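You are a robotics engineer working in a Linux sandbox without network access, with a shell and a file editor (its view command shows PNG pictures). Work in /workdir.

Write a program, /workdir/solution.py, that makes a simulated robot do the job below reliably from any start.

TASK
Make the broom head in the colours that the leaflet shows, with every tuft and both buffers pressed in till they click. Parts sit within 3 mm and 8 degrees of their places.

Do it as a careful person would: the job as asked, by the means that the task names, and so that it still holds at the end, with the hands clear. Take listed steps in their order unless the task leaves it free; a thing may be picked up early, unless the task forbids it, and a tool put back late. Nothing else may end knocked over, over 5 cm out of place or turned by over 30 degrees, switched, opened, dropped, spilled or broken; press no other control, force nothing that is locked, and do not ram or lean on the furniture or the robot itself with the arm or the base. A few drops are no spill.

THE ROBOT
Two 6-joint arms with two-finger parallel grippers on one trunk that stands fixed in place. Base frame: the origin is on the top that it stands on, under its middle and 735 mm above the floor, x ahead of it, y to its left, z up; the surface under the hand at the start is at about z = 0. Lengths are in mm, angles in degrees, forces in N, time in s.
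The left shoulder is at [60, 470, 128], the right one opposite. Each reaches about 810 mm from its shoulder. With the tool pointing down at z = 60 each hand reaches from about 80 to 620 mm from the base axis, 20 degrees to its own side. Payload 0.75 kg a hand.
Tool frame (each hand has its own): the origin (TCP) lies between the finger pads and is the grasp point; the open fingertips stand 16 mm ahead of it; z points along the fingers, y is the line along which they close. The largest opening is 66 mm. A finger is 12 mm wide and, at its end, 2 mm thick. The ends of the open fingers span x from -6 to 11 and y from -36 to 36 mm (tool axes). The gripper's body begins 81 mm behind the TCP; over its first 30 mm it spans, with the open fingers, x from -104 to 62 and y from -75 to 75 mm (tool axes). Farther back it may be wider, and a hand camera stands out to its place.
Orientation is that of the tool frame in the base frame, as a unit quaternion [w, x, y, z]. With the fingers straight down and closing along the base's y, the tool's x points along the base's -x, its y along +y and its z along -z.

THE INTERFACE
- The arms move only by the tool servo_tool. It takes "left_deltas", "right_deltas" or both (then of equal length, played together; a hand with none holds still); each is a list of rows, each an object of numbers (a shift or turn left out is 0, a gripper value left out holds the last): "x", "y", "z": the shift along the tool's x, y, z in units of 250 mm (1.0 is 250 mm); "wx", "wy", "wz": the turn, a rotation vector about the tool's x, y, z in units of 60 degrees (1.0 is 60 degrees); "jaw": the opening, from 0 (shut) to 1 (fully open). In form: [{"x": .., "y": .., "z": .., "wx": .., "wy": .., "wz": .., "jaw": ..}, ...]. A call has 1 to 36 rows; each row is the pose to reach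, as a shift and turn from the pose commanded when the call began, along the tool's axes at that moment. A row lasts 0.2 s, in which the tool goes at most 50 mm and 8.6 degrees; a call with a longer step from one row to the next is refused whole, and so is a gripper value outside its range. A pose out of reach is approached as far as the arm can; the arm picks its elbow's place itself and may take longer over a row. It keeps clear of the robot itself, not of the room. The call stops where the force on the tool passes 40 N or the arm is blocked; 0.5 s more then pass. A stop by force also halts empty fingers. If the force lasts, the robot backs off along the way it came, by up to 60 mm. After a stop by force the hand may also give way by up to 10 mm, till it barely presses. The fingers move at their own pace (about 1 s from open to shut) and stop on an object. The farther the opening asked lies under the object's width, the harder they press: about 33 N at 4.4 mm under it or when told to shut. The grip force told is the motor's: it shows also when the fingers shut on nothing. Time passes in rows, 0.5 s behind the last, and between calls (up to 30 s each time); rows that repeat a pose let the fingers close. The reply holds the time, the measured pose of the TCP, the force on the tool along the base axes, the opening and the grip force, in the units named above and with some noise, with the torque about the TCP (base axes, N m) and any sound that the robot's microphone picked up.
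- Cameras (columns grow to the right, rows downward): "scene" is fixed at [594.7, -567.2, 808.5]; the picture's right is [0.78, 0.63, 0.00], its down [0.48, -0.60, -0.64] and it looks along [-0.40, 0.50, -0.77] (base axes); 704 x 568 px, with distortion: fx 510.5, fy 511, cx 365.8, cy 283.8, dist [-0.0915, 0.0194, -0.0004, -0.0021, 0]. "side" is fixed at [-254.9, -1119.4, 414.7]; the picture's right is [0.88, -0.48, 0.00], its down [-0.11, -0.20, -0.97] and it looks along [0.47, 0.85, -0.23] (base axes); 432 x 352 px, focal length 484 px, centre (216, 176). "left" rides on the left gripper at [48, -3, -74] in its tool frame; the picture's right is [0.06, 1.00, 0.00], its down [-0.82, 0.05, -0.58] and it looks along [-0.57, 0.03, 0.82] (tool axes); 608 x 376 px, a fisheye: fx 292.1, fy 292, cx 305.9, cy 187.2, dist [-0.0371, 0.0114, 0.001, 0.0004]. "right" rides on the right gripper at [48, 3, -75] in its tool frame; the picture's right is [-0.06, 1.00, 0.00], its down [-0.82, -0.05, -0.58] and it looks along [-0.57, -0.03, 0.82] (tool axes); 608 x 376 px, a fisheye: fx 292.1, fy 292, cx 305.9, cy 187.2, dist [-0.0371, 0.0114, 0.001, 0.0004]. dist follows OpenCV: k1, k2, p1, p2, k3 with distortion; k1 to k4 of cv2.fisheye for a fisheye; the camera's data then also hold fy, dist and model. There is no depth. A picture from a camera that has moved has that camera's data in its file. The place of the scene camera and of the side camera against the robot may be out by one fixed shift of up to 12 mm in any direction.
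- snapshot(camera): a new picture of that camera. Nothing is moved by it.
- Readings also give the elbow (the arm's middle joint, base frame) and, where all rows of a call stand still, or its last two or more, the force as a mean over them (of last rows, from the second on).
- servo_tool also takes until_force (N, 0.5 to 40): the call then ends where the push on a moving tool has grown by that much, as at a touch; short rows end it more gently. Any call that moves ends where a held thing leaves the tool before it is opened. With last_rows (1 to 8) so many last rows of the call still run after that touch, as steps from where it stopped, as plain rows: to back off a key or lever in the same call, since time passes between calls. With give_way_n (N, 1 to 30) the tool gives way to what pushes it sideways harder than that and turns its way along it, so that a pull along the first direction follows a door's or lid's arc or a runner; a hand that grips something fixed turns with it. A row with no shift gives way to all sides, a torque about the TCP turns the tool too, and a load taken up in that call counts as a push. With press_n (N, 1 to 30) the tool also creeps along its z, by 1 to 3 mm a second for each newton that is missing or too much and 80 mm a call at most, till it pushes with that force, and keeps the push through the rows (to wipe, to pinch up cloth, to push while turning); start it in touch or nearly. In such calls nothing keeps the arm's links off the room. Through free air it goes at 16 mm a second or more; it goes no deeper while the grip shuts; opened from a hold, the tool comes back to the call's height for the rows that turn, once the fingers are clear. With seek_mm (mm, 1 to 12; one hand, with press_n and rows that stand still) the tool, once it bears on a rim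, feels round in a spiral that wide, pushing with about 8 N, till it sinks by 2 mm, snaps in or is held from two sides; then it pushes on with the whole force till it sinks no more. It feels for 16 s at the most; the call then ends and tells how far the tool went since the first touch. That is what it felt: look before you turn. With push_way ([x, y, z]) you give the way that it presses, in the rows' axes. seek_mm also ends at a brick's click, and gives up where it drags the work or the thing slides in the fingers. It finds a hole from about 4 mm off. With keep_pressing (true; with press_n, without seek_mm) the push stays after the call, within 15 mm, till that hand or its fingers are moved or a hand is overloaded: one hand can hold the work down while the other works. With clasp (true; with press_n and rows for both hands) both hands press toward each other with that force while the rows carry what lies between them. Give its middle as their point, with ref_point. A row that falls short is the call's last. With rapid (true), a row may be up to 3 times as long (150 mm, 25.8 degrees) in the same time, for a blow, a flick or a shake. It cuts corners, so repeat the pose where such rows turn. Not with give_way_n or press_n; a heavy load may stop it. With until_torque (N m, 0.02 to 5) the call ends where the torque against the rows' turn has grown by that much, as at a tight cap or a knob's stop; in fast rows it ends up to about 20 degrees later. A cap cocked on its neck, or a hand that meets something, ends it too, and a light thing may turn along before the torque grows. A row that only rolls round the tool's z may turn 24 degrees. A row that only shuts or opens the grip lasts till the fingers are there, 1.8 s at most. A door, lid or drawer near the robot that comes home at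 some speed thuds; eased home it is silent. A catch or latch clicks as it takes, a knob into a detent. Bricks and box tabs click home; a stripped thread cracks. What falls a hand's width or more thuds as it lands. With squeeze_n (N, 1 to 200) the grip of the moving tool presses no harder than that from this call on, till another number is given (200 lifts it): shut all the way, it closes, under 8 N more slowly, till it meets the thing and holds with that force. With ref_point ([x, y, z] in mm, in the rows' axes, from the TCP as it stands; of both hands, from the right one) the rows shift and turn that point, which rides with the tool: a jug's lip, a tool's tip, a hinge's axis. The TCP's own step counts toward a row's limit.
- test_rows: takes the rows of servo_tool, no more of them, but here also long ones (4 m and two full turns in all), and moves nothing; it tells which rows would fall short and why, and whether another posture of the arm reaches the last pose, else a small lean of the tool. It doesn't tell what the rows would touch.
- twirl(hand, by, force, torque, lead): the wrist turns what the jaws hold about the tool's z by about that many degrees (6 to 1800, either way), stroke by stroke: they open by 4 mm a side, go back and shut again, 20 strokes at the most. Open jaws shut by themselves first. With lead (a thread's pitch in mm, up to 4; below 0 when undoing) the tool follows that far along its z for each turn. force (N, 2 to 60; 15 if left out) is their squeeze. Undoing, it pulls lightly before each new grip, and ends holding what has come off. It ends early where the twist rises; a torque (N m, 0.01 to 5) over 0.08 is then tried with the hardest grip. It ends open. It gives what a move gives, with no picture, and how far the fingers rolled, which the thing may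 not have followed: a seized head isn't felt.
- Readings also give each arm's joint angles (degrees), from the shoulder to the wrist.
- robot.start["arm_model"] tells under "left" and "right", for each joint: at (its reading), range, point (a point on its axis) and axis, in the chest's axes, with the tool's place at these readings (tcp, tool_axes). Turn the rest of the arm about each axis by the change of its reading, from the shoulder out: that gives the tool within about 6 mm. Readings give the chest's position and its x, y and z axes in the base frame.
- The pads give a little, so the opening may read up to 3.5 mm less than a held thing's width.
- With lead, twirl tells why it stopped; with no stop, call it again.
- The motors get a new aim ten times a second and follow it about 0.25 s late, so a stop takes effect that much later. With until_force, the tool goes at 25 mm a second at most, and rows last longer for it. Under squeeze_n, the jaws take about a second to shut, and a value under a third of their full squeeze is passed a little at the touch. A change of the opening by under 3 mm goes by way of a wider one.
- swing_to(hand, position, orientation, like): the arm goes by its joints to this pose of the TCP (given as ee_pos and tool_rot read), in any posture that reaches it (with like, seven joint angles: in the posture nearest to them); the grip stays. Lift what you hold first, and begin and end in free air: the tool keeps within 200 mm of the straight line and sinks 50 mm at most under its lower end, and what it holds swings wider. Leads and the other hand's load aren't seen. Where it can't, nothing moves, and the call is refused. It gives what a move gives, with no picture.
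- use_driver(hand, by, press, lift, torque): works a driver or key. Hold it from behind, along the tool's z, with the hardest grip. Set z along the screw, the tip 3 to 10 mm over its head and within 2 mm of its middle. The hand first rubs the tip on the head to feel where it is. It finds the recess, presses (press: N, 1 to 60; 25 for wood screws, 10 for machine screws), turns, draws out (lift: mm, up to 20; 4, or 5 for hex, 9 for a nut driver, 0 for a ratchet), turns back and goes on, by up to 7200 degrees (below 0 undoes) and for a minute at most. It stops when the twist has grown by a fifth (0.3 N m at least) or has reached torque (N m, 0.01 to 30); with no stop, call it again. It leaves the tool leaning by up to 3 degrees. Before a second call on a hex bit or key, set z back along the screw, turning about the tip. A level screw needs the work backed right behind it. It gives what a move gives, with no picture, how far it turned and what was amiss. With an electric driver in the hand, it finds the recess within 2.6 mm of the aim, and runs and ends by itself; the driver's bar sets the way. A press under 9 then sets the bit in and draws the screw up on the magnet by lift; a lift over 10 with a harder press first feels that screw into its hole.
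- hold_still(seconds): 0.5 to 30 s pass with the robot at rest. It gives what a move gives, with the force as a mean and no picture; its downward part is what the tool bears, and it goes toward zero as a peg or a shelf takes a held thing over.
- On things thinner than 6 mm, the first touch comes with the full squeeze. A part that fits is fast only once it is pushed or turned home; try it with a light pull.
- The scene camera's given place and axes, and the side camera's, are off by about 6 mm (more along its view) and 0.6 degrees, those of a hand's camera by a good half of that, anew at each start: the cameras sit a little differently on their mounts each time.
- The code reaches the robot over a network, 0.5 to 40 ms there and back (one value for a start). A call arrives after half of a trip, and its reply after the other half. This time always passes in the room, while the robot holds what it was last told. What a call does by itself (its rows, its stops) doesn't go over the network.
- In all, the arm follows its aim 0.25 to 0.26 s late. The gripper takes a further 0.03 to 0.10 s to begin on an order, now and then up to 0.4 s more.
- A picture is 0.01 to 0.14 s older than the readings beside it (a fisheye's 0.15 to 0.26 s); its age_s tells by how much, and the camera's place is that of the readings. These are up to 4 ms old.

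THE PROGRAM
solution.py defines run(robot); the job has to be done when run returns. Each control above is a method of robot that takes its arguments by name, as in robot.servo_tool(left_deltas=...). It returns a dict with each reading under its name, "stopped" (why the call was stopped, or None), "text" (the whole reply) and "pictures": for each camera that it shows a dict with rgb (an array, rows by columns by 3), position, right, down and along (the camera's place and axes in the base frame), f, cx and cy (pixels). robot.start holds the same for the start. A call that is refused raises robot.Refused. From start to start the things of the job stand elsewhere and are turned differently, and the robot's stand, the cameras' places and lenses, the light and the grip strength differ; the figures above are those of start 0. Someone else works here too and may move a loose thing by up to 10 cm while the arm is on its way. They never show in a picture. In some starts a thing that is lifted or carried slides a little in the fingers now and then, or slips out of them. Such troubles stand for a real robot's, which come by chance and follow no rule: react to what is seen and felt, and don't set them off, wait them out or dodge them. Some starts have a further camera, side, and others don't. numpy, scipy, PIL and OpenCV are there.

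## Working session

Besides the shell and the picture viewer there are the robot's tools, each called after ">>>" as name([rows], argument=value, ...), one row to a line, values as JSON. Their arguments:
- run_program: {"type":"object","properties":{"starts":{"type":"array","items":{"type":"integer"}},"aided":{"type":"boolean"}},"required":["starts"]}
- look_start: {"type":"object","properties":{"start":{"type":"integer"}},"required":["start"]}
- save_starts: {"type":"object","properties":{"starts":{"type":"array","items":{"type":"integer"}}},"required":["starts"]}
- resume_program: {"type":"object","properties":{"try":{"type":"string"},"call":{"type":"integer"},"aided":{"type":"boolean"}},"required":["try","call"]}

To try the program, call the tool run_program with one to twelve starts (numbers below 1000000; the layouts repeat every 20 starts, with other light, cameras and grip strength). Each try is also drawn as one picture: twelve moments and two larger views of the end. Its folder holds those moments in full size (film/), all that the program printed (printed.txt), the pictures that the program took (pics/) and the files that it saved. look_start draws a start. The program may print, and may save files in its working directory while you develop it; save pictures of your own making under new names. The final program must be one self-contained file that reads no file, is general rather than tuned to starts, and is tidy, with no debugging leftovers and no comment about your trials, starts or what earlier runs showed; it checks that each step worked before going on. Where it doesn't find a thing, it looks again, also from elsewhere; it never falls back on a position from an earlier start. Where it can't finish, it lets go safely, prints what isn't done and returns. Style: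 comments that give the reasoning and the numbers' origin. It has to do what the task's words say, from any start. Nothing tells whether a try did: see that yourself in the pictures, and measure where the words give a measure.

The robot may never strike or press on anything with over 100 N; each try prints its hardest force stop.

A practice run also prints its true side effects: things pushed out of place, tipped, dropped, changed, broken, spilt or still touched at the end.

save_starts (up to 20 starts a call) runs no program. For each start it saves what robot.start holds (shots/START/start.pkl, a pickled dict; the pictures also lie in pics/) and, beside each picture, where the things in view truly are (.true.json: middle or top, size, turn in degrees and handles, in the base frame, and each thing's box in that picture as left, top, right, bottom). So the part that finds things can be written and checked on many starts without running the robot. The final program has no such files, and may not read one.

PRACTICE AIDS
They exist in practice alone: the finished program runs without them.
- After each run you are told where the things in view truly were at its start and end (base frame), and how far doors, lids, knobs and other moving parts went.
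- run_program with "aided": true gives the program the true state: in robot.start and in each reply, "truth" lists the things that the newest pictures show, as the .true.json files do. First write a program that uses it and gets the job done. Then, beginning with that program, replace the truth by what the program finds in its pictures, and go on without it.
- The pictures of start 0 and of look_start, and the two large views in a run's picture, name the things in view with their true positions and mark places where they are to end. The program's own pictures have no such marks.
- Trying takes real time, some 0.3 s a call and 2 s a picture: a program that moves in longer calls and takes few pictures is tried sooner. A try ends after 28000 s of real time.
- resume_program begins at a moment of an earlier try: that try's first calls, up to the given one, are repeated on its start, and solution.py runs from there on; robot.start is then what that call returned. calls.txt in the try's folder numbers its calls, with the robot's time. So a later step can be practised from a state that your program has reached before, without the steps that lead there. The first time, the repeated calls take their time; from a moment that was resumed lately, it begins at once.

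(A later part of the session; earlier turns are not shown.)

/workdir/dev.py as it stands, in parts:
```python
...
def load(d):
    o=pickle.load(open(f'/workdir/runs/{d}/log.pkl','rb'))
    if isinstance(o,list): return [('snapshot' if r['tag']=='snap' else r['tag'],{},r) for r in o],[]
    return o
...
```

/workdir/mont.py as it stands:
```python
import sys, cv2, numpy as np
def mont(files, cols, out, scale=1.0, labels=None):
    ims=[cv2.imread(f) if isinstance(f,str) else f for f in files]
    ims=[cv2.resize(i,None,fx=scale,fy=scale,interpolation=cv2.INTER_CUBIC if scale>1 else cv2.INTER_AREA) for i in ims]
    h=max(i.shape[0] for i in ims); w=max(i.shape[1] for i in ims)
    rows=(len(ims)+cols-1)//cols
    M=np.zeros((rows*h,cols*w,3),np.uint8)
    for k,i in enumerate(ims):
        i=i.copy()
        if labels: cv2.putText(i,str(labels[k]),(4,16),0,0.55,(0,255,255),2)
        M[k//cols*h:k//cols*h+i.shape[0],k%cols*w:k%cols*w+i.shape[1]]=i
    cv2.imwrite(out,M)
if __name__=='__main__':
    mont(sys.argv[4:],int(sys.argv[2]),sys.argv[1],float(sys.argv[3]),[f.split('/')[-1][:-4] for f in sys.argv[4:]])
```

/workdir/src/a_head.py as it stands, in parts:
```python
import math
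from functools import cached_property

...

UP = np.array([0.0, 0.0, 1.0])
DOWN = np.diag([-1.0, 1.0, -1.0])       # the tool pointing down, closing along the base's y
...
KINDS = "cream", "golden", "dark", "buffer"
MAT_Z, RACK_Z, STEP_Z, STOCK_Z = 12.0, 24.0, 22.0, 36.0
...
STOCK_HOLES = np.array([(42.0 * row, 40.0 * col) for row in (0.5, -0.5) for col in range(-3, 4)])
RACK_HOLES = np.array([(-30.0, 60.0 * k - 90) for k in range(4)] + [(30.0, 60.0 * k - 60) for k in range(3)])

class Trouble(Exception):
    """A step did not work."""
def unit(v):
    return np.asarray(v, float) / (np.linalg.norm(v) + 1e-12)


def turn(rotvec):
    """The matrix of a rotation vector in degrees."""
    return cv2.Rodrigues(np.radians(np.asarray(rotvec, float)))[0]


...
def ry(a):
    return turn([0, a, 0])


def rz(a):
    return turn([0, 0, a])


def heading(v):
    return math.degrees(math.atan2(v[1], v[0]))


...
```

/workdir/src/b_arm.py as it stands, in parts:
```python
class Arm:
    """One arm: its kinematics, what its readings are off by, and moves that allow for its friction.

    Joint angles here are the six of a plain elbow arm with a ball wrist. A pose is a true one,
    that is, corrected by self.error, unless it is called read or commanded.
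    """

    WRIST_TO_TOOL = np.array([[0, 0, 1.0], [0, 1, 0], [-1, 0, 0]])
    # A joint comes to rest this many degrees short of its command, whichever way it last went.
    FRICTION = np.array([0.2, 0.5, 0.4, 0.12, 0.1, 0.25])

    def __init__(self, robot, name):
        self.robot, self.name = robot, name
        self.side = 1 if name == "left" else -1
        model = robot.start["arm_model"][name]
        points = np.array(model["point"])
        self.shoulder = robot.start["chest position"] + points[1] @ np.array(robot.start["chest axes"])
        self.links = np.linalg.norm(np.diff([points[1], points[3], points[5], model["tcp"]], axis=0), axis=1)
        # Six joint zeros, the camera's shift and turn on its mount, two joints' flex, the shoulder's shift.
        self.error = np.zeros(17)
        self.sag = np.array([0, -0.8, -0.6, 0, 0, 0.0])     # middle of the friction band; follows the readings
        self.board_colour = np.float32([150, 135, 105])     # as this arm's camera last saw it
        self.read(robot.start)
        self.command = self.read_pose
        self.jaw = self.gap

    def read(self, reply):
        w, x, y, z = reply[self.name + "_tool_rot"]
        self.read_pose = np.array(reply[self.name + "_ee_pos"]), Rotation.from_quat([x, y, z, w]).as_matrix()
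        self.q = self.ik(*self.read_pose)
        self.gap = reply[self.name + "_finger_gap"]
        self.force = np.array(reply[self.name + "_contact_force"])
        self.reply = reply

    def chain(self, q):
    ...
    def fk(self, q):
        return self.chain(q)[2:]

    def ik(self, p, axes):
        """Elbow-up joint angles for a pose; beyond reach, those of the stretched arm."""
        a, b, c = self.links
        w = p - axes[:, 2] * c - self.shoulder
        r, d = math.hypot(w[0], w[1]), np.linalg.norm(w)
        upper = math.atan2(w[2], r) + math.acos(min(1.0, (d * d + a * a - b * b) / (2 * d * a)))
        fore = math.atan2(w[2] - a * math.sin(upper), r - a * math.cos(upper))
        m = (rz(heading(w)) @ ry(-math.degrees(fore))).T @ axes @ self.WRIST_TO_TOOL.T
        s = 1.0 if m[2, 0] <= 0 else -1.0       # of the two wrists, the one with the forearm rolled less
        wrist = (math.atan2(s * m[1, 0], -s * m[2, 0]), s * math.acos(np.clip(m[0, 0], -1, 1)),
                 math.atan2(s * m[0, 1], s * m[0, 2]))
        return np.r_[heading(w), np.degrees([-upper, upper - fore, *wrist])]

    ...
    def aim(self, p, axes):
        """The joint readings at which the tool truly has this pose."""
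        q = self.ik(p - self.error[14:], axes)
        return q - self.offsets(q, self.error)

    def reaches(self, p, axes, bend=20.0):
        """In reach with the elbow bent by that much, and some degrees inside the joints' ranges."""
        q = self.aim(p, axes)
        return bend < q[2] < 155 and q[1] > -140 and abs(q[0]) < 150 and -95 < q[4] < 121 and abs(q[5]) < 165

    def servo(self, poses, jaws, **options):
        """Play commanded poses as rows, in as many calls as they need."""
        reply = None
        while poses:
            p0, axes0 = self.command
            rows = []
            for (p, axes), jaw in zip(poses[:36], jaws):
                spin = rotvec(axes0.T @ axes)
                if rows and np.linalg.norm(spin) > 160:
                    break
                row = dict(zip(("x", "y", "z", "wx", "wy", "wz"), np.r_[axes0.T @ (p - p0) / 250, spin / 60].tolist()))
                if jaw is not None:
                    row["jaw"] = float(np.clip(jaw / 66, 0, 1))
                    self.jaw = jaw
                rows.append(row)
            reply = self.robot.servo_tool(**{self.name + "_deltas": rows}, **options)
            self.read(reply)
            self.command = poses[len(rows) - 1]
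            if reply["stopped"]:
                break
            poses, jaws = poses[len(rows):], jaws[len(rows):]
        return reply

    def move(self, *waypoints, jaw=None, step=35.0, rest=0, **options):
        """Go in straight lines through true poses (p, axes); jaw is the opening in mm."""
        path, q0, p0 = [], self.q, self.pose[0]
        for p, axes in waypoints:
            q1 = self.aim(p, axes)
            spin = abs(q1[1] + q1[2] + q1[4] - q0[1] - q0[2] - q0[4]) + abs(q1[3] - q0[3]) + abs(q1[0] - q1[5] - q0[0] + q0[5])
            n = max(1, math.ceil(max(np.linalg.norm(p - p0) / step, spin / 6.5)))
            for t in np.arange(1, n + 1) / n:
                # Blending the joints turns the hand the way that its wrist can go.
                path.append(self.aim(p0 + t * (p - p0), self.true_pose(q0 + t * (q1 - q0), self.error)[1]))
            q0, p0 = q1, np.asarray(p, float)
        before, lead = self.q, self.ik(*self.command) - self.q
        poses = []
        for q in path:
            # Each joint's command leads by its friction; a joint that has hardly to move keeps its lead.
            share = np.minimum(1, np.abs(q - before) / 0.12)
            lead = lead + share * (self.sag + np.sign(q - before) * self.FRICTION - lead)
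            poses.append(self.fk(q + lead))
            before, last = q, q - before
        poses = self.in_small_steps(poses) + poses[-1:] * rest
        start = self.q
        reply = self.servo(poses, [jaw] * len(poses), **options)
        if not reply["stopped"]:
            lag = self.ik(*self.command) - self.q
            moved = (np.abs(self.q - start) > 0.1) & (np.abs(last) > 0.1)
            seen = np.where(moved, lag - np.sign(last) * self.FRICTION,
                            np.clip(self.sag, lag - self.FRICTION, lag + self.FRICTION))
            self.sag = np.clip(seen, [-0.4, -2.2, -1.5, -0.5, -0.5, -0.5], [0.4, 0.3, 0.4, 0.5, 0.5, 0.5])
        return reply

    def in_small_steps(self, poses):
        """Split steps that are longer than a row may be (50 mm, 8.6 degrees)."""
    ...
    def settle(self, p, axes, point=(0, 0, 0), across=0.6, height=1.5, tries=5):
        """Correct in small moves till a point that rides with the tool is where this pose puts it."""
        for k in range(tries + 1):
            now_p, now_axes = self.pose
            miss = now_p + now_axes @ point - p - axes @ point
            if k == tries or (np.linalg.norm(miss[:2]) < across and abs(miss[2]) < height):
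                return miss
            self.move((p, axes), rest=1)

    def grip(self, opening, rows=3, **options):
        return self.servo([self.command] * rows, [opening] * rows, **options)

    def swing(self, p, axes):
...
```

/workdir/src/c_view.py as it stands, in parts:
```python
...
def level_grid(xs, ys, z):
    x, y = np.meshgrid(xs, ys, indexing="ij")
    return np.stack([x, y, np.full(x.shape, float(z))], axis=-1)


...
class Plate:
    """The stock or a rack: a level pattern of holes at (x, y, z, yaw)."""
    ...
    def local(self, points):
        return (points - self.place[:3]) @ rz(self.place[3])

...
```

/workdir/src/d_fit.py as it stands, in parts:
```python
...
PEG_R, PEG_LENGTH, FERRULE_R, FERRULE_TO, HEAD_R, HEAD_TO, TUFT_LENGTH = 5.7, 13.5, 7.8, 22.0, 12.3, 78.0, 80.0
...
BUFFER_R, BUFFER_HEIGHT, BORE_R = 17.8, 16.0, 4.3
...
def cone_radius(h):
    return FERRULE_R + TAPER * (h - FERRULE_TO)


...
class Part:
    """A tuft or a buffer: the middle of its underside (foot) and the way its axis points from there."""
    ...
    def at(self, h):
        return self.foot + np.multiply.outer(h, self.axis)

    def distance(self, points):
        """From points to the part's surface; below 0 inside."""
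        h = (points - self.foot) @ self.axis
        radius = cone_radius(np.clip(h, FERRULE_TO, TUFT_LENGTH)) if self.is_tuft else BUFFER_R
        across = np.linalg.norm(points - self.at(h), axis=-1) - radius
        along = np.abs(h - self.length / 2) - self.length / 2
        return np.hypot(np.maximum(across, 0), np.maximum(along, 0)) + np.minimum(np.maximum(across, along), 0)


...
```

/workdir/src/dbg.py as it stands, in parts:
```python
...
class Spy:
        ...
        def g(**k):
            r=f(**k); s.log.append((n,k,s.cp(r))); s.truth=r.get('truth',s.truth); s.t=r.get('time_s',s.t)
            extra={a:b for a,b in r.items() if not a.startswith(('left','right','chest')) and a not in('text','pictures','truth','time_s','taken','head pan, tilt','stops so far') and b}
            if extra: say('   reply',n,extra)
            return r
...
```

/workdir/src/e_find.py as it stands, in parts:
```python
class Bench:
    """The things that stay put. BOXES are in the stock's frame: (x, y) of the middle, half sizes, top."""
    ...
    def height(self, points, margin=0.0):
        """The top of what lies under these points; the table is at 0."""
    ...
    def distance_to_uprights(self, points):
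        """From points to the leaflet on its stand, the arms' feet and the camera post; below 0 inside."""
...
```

View /workdir/v/a.png

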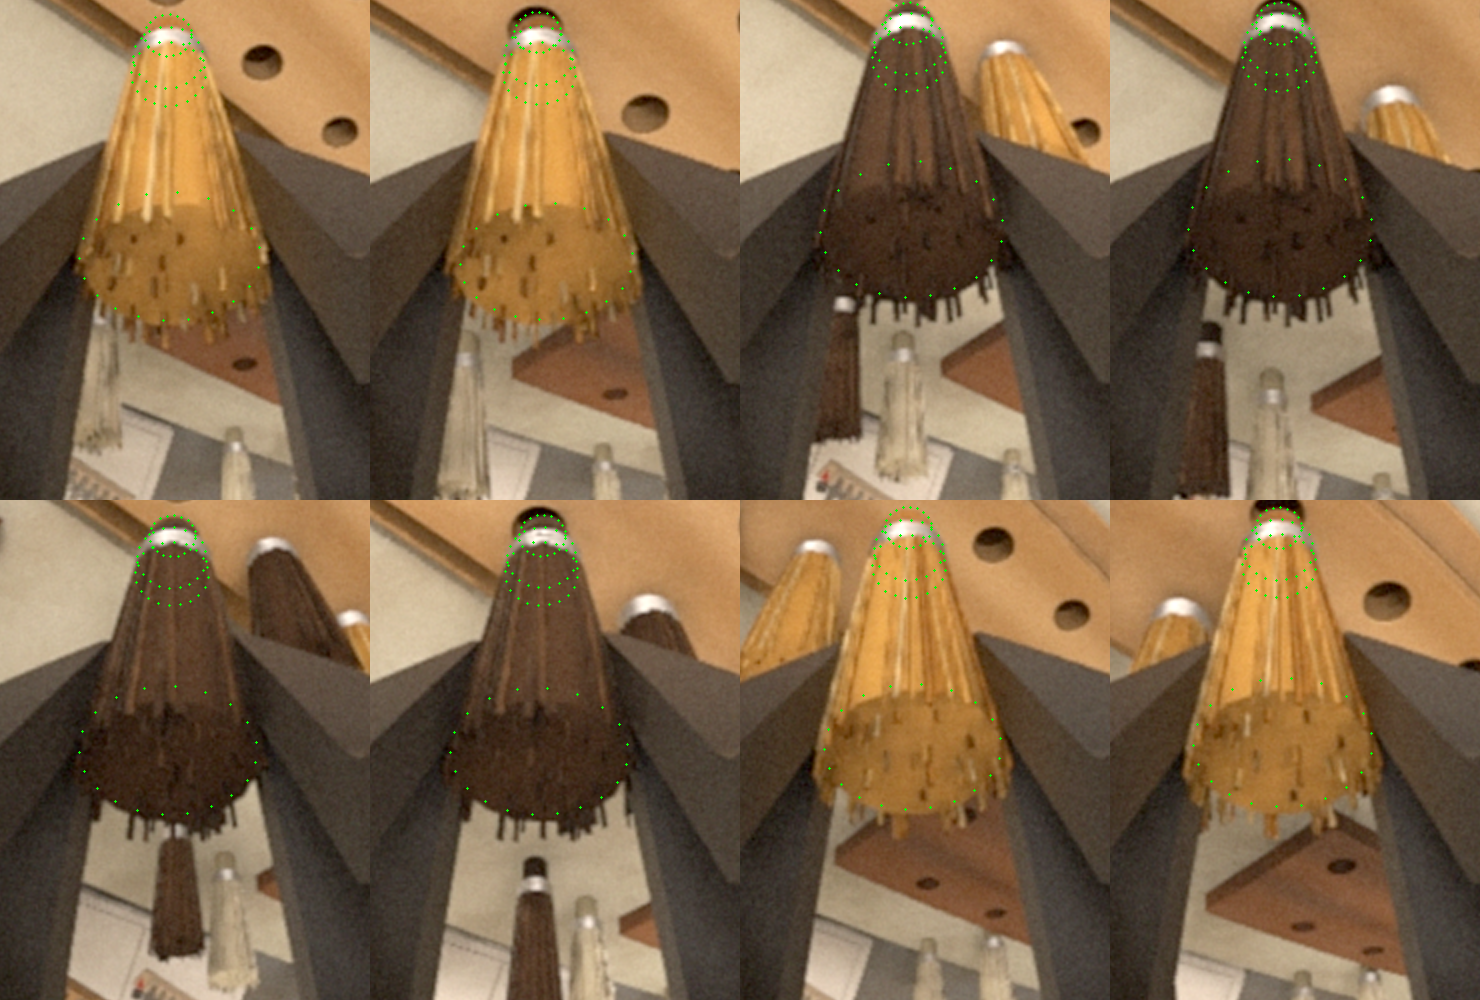

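```bash
cd /workdir && python3 - <<'E'
import re
p='src/b_arm.py'; s=open(p).read()
s=s.replace('''        s = 1.0 if m[2, 0] <= 0 else -1.0       # of the two wrists, the one with the forearm rolled less
        wrist = (math.atan2(s * m[1, 0], -s * m[2, 0]), s * math.acos(np.clip(m[0, 0], -1, 1)),
                 math.atan2(s * m[0, 1], s * m[0, 2]))
''','''        wrist = math.atan2(m[1, 0], -m[2, 0]), math.acos(np.clip(m[0, 0], -1, 1)), math.atan2(m[0, 1], m[0, 2])
''')
s=s.replace('''    def reaches(self, p, axes, bend=20.0):
        """In reach with the elbow bent by that much, and some degrees inside the joints' ranges."""
        q = self.aim(p, axes)
        return bend < q[2] < 155 and q[1] > -140 and abs(q[0]) < 150 and -95 < q[4] < 121 and abs(q[5]) < 165
''','''    def strain(self, p, axes):
        """0 with all joints in mid-range, 1 or more with one some degrees from its limit or from straight."""
        return np.abs((self.aim(p, axes) - self.MID_RANGE) / self.HALF_RANGE).max()

    def within_reach(self, p, axes):
        """This pose, drawn toward the shoulder as far as the elbow needs to stay bent."""
        inward = unit((self.shoulder - p) * [1, 1, 0])
        for _ in range(60):
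            if self.aim(p, axes)[2] >= self.MID_RANGE[2] - self.HALF_RANGE[2]:
                break
            p = p + 3 * inward
        return p, axes
''')
s=s.replace('''    FRICTION = np.array([0.2, 0.5, 0.4, 0.12, 0.1, 0.25])
''','''    FRICTION = np.array([0.2, 0.5, 0.4, 0.12, 0.1, 0.25])
    STIFFNESS = np.array([400, 230, 340, 60, 100, 30.0])        # N m per radian of lag, from force and lag
    # The ranges of robot.start["arm_model"] less a margin; elbow and wrist also keep 20 degrees from straight.
    MID_RANGE, HALF_RANGE = np.array([0, -80, 89, 0, 70.5, 0]), np.array([150, 66, 69, 160, 50.5, 165])
''')
s=s.replace('''        self.force = np.array(reply[self.name + "_contact_force"])
        self.reply = reply
''','''        self.force = np.array(reply[self.name + "_contact_force"])
        self.clicks += "snap" in str(reply.get("heard"))
''')
s=s.replace('''        self.read(robot.start)
        self.command = self.read_pose
        self.jaw = self.gap
''','''        self.clicks = 0
        self.read(robot.start)
        self.command = self.read_pose
''')
s=s.replace('''                    row["jaw"] = float(np.clip(jaw / 66, 0, 1))
                    self.jaw = jaw
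''','''                    row["jaw"] = jaw / 66
''')
s=s.replace('''    def servo(self, poses, jaws, **options):
        """Play commanded poses as rows, in as many calls as they need."""
        reply = None
        while poses:''','''    def servo(self, poses, jaw=None):
        """Play commanded poses as rows, in as many calls as they need; jaw is the opening in mm."""
        poses = self.in_small_steps(poses)
        while poses:''')
s=s.replace('''            for (p, axes), jaw in zip(poses[:36], jaws):''','''            for p, axes in poses[:36]:''')
s=s.replace('''            reply = self.robot.servo_tool(**{self.name + "_deltas": rows}, **options)
            self.read(reply)
            self.command = poses[len(rows) - 1]
            if reply["stopped"]:
                break
            poses, jaws = poses[len(rows):], jaws[len(rows):]
        return reply
''','''            reply = self.robot.servo_tool(**{self.name + "_deltas": rows})
            self.read(reply)
            if reply["stopped"]:
                self.command = self.fk(self.q + self.sag)
                raise Trouble(f"the {self.name} arm was stopped: {reply['stopped']}")
            self.command, poses = poses[len(rows) - 1], poses[len(rows):]
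''')
s=s.replace('''    def move(self, *waypoints, jaw=None, step=35.0, rest=0, **options):
        """Go in straight lines through true poses (p, axes); jaw is the opening in mm."""''','''    def move(self, *waypoints, jaw=None, step=35.0):
        """Go in straight lines through true poses (p, axes), by about step mm a row."""''')
s=s.replace('''        poses = self.in_small_steps(poses) + poses[-1:] * rest
        start = self.q
        reply = self.servo(poses, [jaw] * len(poses), **options)
        if not reply["stopped"]:
            lag = self.ik(*self.command) - self.q
            moved = (np.abs(self.q - start) > 0.1) & (np.abs(last) > 0.1)
            seen = np.where(moved, lag - np.sign(last) * self.FRICTION,
                            np.clip(self.sag, lag - self.FRICTION, lag + self.FRICTION))
            self.sag = np.clip(seen, [-0.4, -2.2, -1.5, -0.5, -0.5, -0.5], [0.4, 0.3, 0.4, 0.5, 0.5, 0.5])
        return reply
''','''        start = self.q
        self.servo(poses + poses[-1:], jaw)
        if not in_touch:
            lag = self.ik(*self.command) - self.q
            moved = (np.abs(self.q - start) > 0.1) & (np.abs(last) > 0.1)
            seen = np.where(moved, lag - np.sign(last) * self.FRICTION,
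                            np.clip(self.sag, lag - self.FRICTION, lag + self.FRICTION))
            self.sag = np.clip(seen, [-0.4, -2.2, -1.5, -0.5, -0.5, -0.5], [0.4, 0.3, 0.4, 0.5, 0.5, 0.5])
''')
s=s.replace("jaw=None, step=35.0):","jaw=None, step=35.0, in_touch=False):")
s=s.replace("self.move((p, axes), rest=1)","self.move((p, axes))")
s=s.replace('''    def grip(self, opening, rows=3, **options):
        return self.servo([self.command] * rows, [opening] * rows, **options)
''','''    def grip(self, opening):
        self.servo([self.command] * 3, opening)

    def give(self, point, force):
        """By how much the joints' commands must lead for a point of the tool to push with this force.

        A command that only lies deeper would also push sideways, as the joints give unequally.
        """
        def place(q):
            p, axes = self.fk(q)
            return p + axes @ point

        levers = np.array([place(self.q + 0.01 * d) - place(self.q) for d in np.eye(6)]) / math.radians(0.01) / 1000
        return np.degrees(levers @ force / self.STIFFNESS)
''')
open(p,'w').write(s)
p='src/a_head.py'; s=open(p).read()
s=s.replace('''def heading(v):''','''def shortest_turn(a, b):
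    """The matrix that turns one unit vector into another."""
    normal = np.cross(a, b)
    return turn(unit(normal) * math.degrees(math.atan2(np.linalg.norm(normal), a @ b)))


def heading(v):''')
s=s.replace('''RACK_HOLES =''','''PINS, PIN_TOP = np.array([(0.0, -163.0), (0.0, 163.0)]), 37.0
RACK_HOLES =''')
open(p,'w').write(s)
p='src/d_fit.py'; s=open(p).read()
s=s.replace('''    def distance(self, points):
        """From points to the part's surface; below 0 inside."""
        h = (points - self.foot) @ self.axis
        radius = cone_radius(np.clip(h, FERRULE_TO, TUFT_LENGTH)) if self.is_tuft else BUFFER_R
        across = np.linalg.norm(points - self.at(h), axis=-1) - radius
''','''    def radius(self, h):
        return cone_radius(np.clip(h, FERRULE_TO, TUFT_LENGTH)) if self.is_tuft else BUFFER_R

    def out_of(self, p, axes):
        """From the frame of a tool with this pose into the base frame."""
        return Part(self.kind, p + axes @ self.foot, axes @ self.axis)

    def into(self, p, axes):
        return Part(self.kind, (self.foot - p) @ axes, self.axis @ axes)

    def distance(self, points):
        """From points to the part's surface; below 0 inside."""
        h = (points - self.foot) @ self.axis
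        across = np.linalg.norm(points - self.at(h), axis=-1) - self.radius(h)
''')
open(p,'w').write(s)
E
cat > src/f_plan.py <<'E'
# Heights of the TCP: fingertips clear a set tuft (102 high) at OVER, and so does a held tuft at CARRY.
OVER, CARRY = 140.0, 190.0


@lru_cache
def hand_points(opening):
    """Points on the fingers, as the hand's camera shows them, and on the body, as the robot's description bounds it."""
    z = np.arange(16.0, -81, -6)
    low, high, thick = (np.interp(-z, (-16, 0, 20, 45, 62), sizes)
                        for sizes in ((-1, -6, -10, -17, -22), (10, 12, 17, 26, 32), (2, 6, 10, 16, 26)))
    fingers = [np.c_[x, side * (opening / 2 + y), z] for x in (low, (low + high) / 2, high)
               for y in (0 * z, thick) for side in (-1, 1)]

    def box(*spans):
        grid = np.stack(np.meshgrid(*[np.linspace(a, b, round((b - a) / 17) + 1) for a, b in spans]), -1).reshape(-1, 3)
        return grid[np.any((grid == grid.min(axis=0)) | (grid == grid.max(axis=0)), axis=1)]

    body = box((-104, 62), (-75, 75), (-111, -81)), box((34, 62), (-17, 17), (-81, -64)), box((-45, 45), (-45, 45), (-240, -111))
    return np.concatenate(fingers), np.concatenate(body)


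class Grasp:
    """A way to hold a part: its axis leans against the fingers, foot toward the camera, and a point on it is at pad."""

    def __init__(self, kind, lean, pad, h):
        axis = -ry(lean)[:, 2]
        self.held, self.lean = Part(kind, pad - h * axis, axis), lean
        self.by_tips = pad[2] > 0

    @staticmethod
    def all_for(kind):
        """Some lean lets the camera see the foot; more gives reach; much takes up what lies, by the fingertips."""
        if kind == "buffer":
            return [Grasp(kind, lean, (4, 0, 10), 10.5) for lean in (8, 18, 28, 45, 90)]
        return ([Grasp(kind, lean, (2.5, 0, 0), 70) for lean in (14, 22, 29, 35)]
                + [Grasp(kind, lean, (4, 0, 7), 62) for lean in (35, 48, 58, 68, 90, -90)])


def opening_for(part, letting_go=False):
    """7 mm to spare on each side when coming down on a part, 3 mm when letting go between others."""
    return 2 * (HEAD_R if part.is_tuft else BUFFER_R) + (6 if letting_go else 14)


class Planner:
    """Chooses hand, grasp and attitude so that the hand keeps clear of everything, and the next move of a part."""

    def __init__(self, bench, arms):
        self.bench, self.arms = bench, arms

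    def crowding(self, p, axes, opening, others):
        """A cost for the hand's way straight down to this pose; infinite if it would touch anything."""
        fingers, body = (p + points @ axes.T for points in hand_points(opening))
        beside_board = np.abs(self.bench.stock.local(body)[:, 1]) > 400     # other work, up to 45 mm high, lies there
        floor = np.maximum(self.bench.height(body, 10), 45 * beside_board)
        gaps = [(fingers[:, 2] - self.bench.height(fingers, 2)).min() * 4, (body[:, 2] - floor).min() - 4]
        points = np.concatenate([fingers, body])
        gaps.append(self.bench.distance_to_uprights(points).min() - 8)
        low = points[points[:, 2] < 125]
        for other in others:
            near = low[np.linalg.norm(low - other.at(other.length / 2), axis=1) < 100]
            if len(near):
                gaps.append(other.distance(near + np.arange(0, 81, 16)[:, None, None] * UP).min() - 2)
        return np.inf if min(gaps) < 0 else np.sum(6 * np.exp(-np.array(gaps) / 4))

    def best_pose(self, arm, held, place, others, letting_go=False):
        """(cost, pose) of the best turn of the hand about the part's axis that has the held part at place."""
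        frame = rz(heading(place.axis)) @ ry(math.degrees(math.acos(min(1, place.axis[2]))))
        upright = shortest_turn(DOWN @ held.axis, UP) @ DOWN
        poses = []
        for roll in range(0, 360, 15):
            axes = frame @ rz(roll) @ upright
            p = place.foot - axes @ held.foot
            if axes[2, 2] < -0.3 and abs(axes[2, 1]) < 0.35:       # from above, with the fingers side by side
                strain = max(arm.strain(p, axes), arm.strain(np.r_[p[:2], OVER], axes))
                if strain < 1:
                    poses.append((2 * strain ** 4 + 5 * abs(axes[2, 1]), (p, axes)))
        best = np.inf, None
        for cost, pose in sorted(poses, key=first):
            if cost < best[0]:
                best = min(best, (cost + self.crowding(*pose, opening_for(held, letting_go), others), pose), key=first)
        return best

    def is_free(self, place, others):
        """No other part is at this place or over it."""
        h = np.linspace(0, place.length, 9)
        column = place.at(h) + np.arange(0, 81, 10)[:, None, None] * UP
        return all((other.distance(column) - place.radius(h)).min() > 3 for other in others)

    def stands(self, kind):
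        """Where a part may wait between two grasps: a tuft in a rack or lying on the board, a buffer on the board."""
        spots = self.bench.stock.at(level_grid((-40, 20, 95, 150, 205), (-340, -260, -70, 0, 70, 260, 340), MAT_Z - STOCK_Z))
        spots = spots[self.bench.height(spots, 30) == MAT_Z]
        if kind == "buffer":
            return [Part(kind, spot) for spot in spots]
        axes = [rz(yaw) @ unit([HEAD_TO, 0, HEAD_R - PEG_R]) for yaw in range(0, 360, 90)]
        lying = [Part(kind, spot + PEG_R * UP - 40 * axis * [1, 1, 0], axis) for spot in spots for axis in axes]
        return ([Part(kind, seat) for seat in self.bench.seats[len(STOCK_HOLES):]]
                + [part for part in lying if np.all(self.bench.height(part.at([0, 40, 80]), 14) == MAT_Z)])

    def next_move(self, part, goals, others, relays):
        """(cost, arm, grasp, pose to pick at, place) for the first leg of the part's best way to a goal.

        The way goes by that many stands. It is found backward from the goals; None if there is none.
        """
        grasps = Grasp.all_for(part.kind)

        @lru_cache(None)
        def way(arm, grasp, place, letting_go):
            if place.is_tuft and not (place.upright or grasp.by_tips) or (place in goals and abs(grasp.lean) > 35):
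                return np.inf, None
            return self.best_pose(arm, grasp.held, place, others, letting_go)

        def best_leg(start, ends):
            best = (np.inf,)
            for grasp in grasps:
                for arm in self.arms:
                    cost = abs(grasp.lean) / 10 + grasp.by_tips
                    if cost + ends[0][0] < best[0]:
                        picking, pose = way(arm, grasp, start, False)
                        for rest, end in ends:
                            total = cost + picking + rest + math.dist(start.foot, end.foot) / 200
                            if total < best[0]:
                                best = min(best, (total + way(arm, grasp, end, True)[0], arm, grasp, pose, end), key=first)
            return best

        ends = [(0, goal) for goal in goals if self.is_free(goal, others)]
        stands = [stand for stand in self.stands(part.kind) if relays and self.is_free(stand, others)]
        for _ in range(relays):
            ends = sorted([(best_leg(stand, ends)[0], stand) for stand in stands if ends], key=first)
            ends = [end for end in ends if end[0] < np.inf]
        move = best_leg(part, ends) if ends else (np.inf,)
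        return move if move[0] < np.inf else None
E
sed -i 's/^from functools import cached_property/from functools import cached_property, lru_cache\nfrom operator import itemgetter/; s/^UP = np.array/first = itemgetter(0)\nUP = np.array/' src/a_head.py
cat > q1.py <<'E'
from dev import *
import sys,time
for s in sys.argv[1:]:
    P,sheet,pl=pickle.load(open(f'/tmp/parts{s}.pkl','rb'))
    class R: start=pickle.load(open('shots/0/start.pkl','rb'))
    arms=[Arm(R,h) for h in('left','right')]; st=Plate(STOCK_HOLES,pl); B=Bench(st,arms); B.sheet=sheet; PL=Planner(B,arms)
    loose=[Part(*p) for p in P]; cols=['dark','golden','cream','cream','cream','golden','dark']*2
    seats=[Part(k,x) for k,x in zip(cols,B.seats)]+[Part('buffer',st.at([*xy,STEP_Z-STOCK_Z])) for xy in PINS]; placed=[]
    print('start',s,pl); t0=time.time(); out=[]
    for kind in KINDS:
        while True:
            goals=[g for g in seats if g.kind==kind and g not in placed]
            parts=sorted([p for p in loose if p.kind==kind],key=lambda p:-abs(st.local(p.foot)[1]))
            if not goals or not parts: break
            t=time.time()
            mv=next(((p,m) for r in range(4) for p in parts for m in [PL.next_move(p,goals,[o for o in loose+placed if o is not p],r)] if m),None)
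            if mv is None: print('   STUCK',[(p.kind,p.foot,p.axis) for p in parts]); break
            p,(c,arm,g,pose,end)=mv; loose.remove(p); (placed if end in goals else loose).append(end)
            if end in goals and c<9 and time.time()-t<4: out.append(f'{kind[0]}{arm.name[0].upper()}{g.lean}:{c:.0f}')
            else: out.append(f'\n   {kind} {st.local(p.foot).round()} {p.axis} {arm.name} L{g.lean} c{c:.1f} q{arm.aim(*pose).round()} -> {st.local(end.foot).round()} {end.axis} {time.time()-t:.0f}s\n  ')
            if len(out)>30: break
    print('  ',*out,'total %.0fs'%(time.time()-t0))
E
(python3 q1.py 1 2 3 5 8 > /tmp/o1 2>&1 & python3 q1.py 9 11 14 16 17 > /tmp/o2 2>&1; wait); cat /tmp/o1 /tmp/o2
```

```text
start 1 [259.74 -38.47  36.    -1.05]
   cL14:3 cL14:3 cR14:3 cL14:4 cL14:4 cL14:5 gR14:3 gR14:4 gR14:4 gR14:5 dL14:3 dL14:4 dR14:2 dR14:5 bR8:3 bL18:6 total 2s
start 2 [213.82  17.59  36.    -0.32]
   cL35:7 cL14:4 cL14:2 cR14:3 cL14:4 cL14:4 gR14:3 gR14:5 gL14:4 
   golden [ 258. -321.  -31.] [ 0.99 -0.    0.14] right L68 c15.4 q[ 17. -32.  46.   4.  89.  17.] -> [  95. -140.  -24.] [0. 0. 1.] 3s
   gR14:4 dR14:3 dL14:3 dL14:4 dR14:4 bR8:4 bL8:5 total 5s
start 3 [259.84  62.98  36.    -0.5 ]
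   cL14:3 cL14:3 cL14:3 cR14:3 cL14:3 cL14:5 gR14:3 gL22:4 gL14:4 
   golden [  45. -408.  -30.] [-0.06 -0.99  0.09] right L68 c15.5 q[ -0. -84. 132.  25.  44.  75.] -> [  95. -200.  -24.] [0. 0. 1.] 3s
   gR14:4 dL14:3 dL14:4 dR14:3 dL14:5 bR8:3 bL8:4 total 6s
start 5 [254.28  64.84  36.    -0.  ]
   cL14:3 cL14:3 cL14:4 cL14:3 cR14:5 cL14:4 gR14:3 gR14:4 gR29:8 gL14:4 dR14:3 dR14:5 dL14:2 dL14:4 bL8:3 bR28:7 total 2s
start 8 [210.72  63.82  36.     0.26]
   cR14:4 cL14:3 cL14:3 cL14:3 cL14:4 cL14:5 gR14:3 gR14:5 gR22:7 
   golden [ 227. -184.  -24.] [0. 0. 1.] right L29 c9.4 q[ 51. -55.  79. -29.  51.  67.] -> [ 21.  80. -14.] [0. 0. 1.] 0s
   dR14:2 dL14:4 dL14:4 
   dark [258. 279. -31.] [0.99 0.01 0.13] left L68 c15.6 q[-13. -34.  51.  -4.  87. -13.] -> [  95. -140.  -24.] [0. 0. 1.] 3s
   dR14:4 bR18:5 bL8:4 total 5s
start 9 [211.97  13.36  36.    -0.39]
   cL14:3 cL14:4 cL14:4 cR14:3 cL14:3 cR14:5 gR14:3 gR14:4 gR14:4 gL14:4 dR14:2 dR14:5 dL14:2 dL14:5 bL18:6 bR8:4 total 3s
start 11 [262.37 -34.35  36.     0.53]
   STUCK [('cream', array([561.98,  45.92,  25.85]), array([-0.12,  0.84,  0.54]))]
   cL14:3 cL14:3 cL14:4 cL14:4 cR14:2 gR14:3 gL14:3 gR14:4 gL22:5 dL14:3 dR14:2 dL14:5 dR22:6 bR8:4 
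   buffer [189. -47. -24.] [0. 0. 1.] right L8 c9.8 q[ 44. -38.  55.   2.  66. -17.] -> [150.  -0. -24.] [0. 0. 1.] 2s
   bL18:6 total 13s
start 14 [257.06  64.2   36.    -0.03]
   cL14:3 cL14:3 cR14:3 cL14:3 cL14:3 cL14:5 gR14:3 gR14:4 gL14:2 gL14:5 dR14:3 dR14:4 dL14:2 dL14:5 bL8:4 
   buffer [171.  22. -24.] [0. 0. 1.] left L8 c9.4 q[-46. -42.  63.  -2.  62.  15.] -> [ 95. -70. -24.] [0. 0. 1.] 2s
   bR8:5 total 4s
start 16 [202.53  15.7   36.     0.42]
   cR14:3 cL14:4 cL14:3 cL14:4 cL14:3 cL14:5 gR14:3 gR14:4 gR14:5 gR14:6 dL14:3 dR14:2 dL14:5 
   dark [ 110. -406.  -28.] [ 0.02 -1.    0.06] right L68 c17.2 q[-11. -78. 126.  25.  49.  60.] -> [  95. -200.  -24.] [0. 0. 1.] 2s
   dR14:4 bL8:4 
   buffer [ 34. 235. -24.] [0. 0. 1.] left L8 c8.5 q[-47. -81. 123. -11.  47.  81.] -> [150.   0. -24.] [0. 0. 1.] 2s
   bR8:5 total 5s
start 17 [213.1  -37.12  36.    -0.76]
   cL14:3 cL14:4 cL14:4 cR14:3 cR14:3 
   cream [151. 483.  23.] [ 0.14 -0.78 -0.61] left L-90 c28.5 q[ -30.  -57.   98.   29.   77. -144.] -> [ 60. 261. -18.] [-1.    0.    0.08] 5s
   
   cream [ 60. 261. -18.] [-1.    0.    0.08] left L48 c14.7 q[-84. -77. 130.  55.  47.  54.] -> [ 95. 140. -24.] [0. 0. 1.] 2s
   cL14:5 gR14:3 gL14:2 gL14:5 gR14:4 dL14:3 dR14:2 dL14:5 dR14:4 bR8:3 
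   buffer [109. -89. -24.] [0. 0. 1.] right L18 c8.6 q[ 45. -58.  92.  22.  54. -88.] -> [150.  70. -24.] [0. 0. 1.] 2s
   bL8:4 total 10s
```

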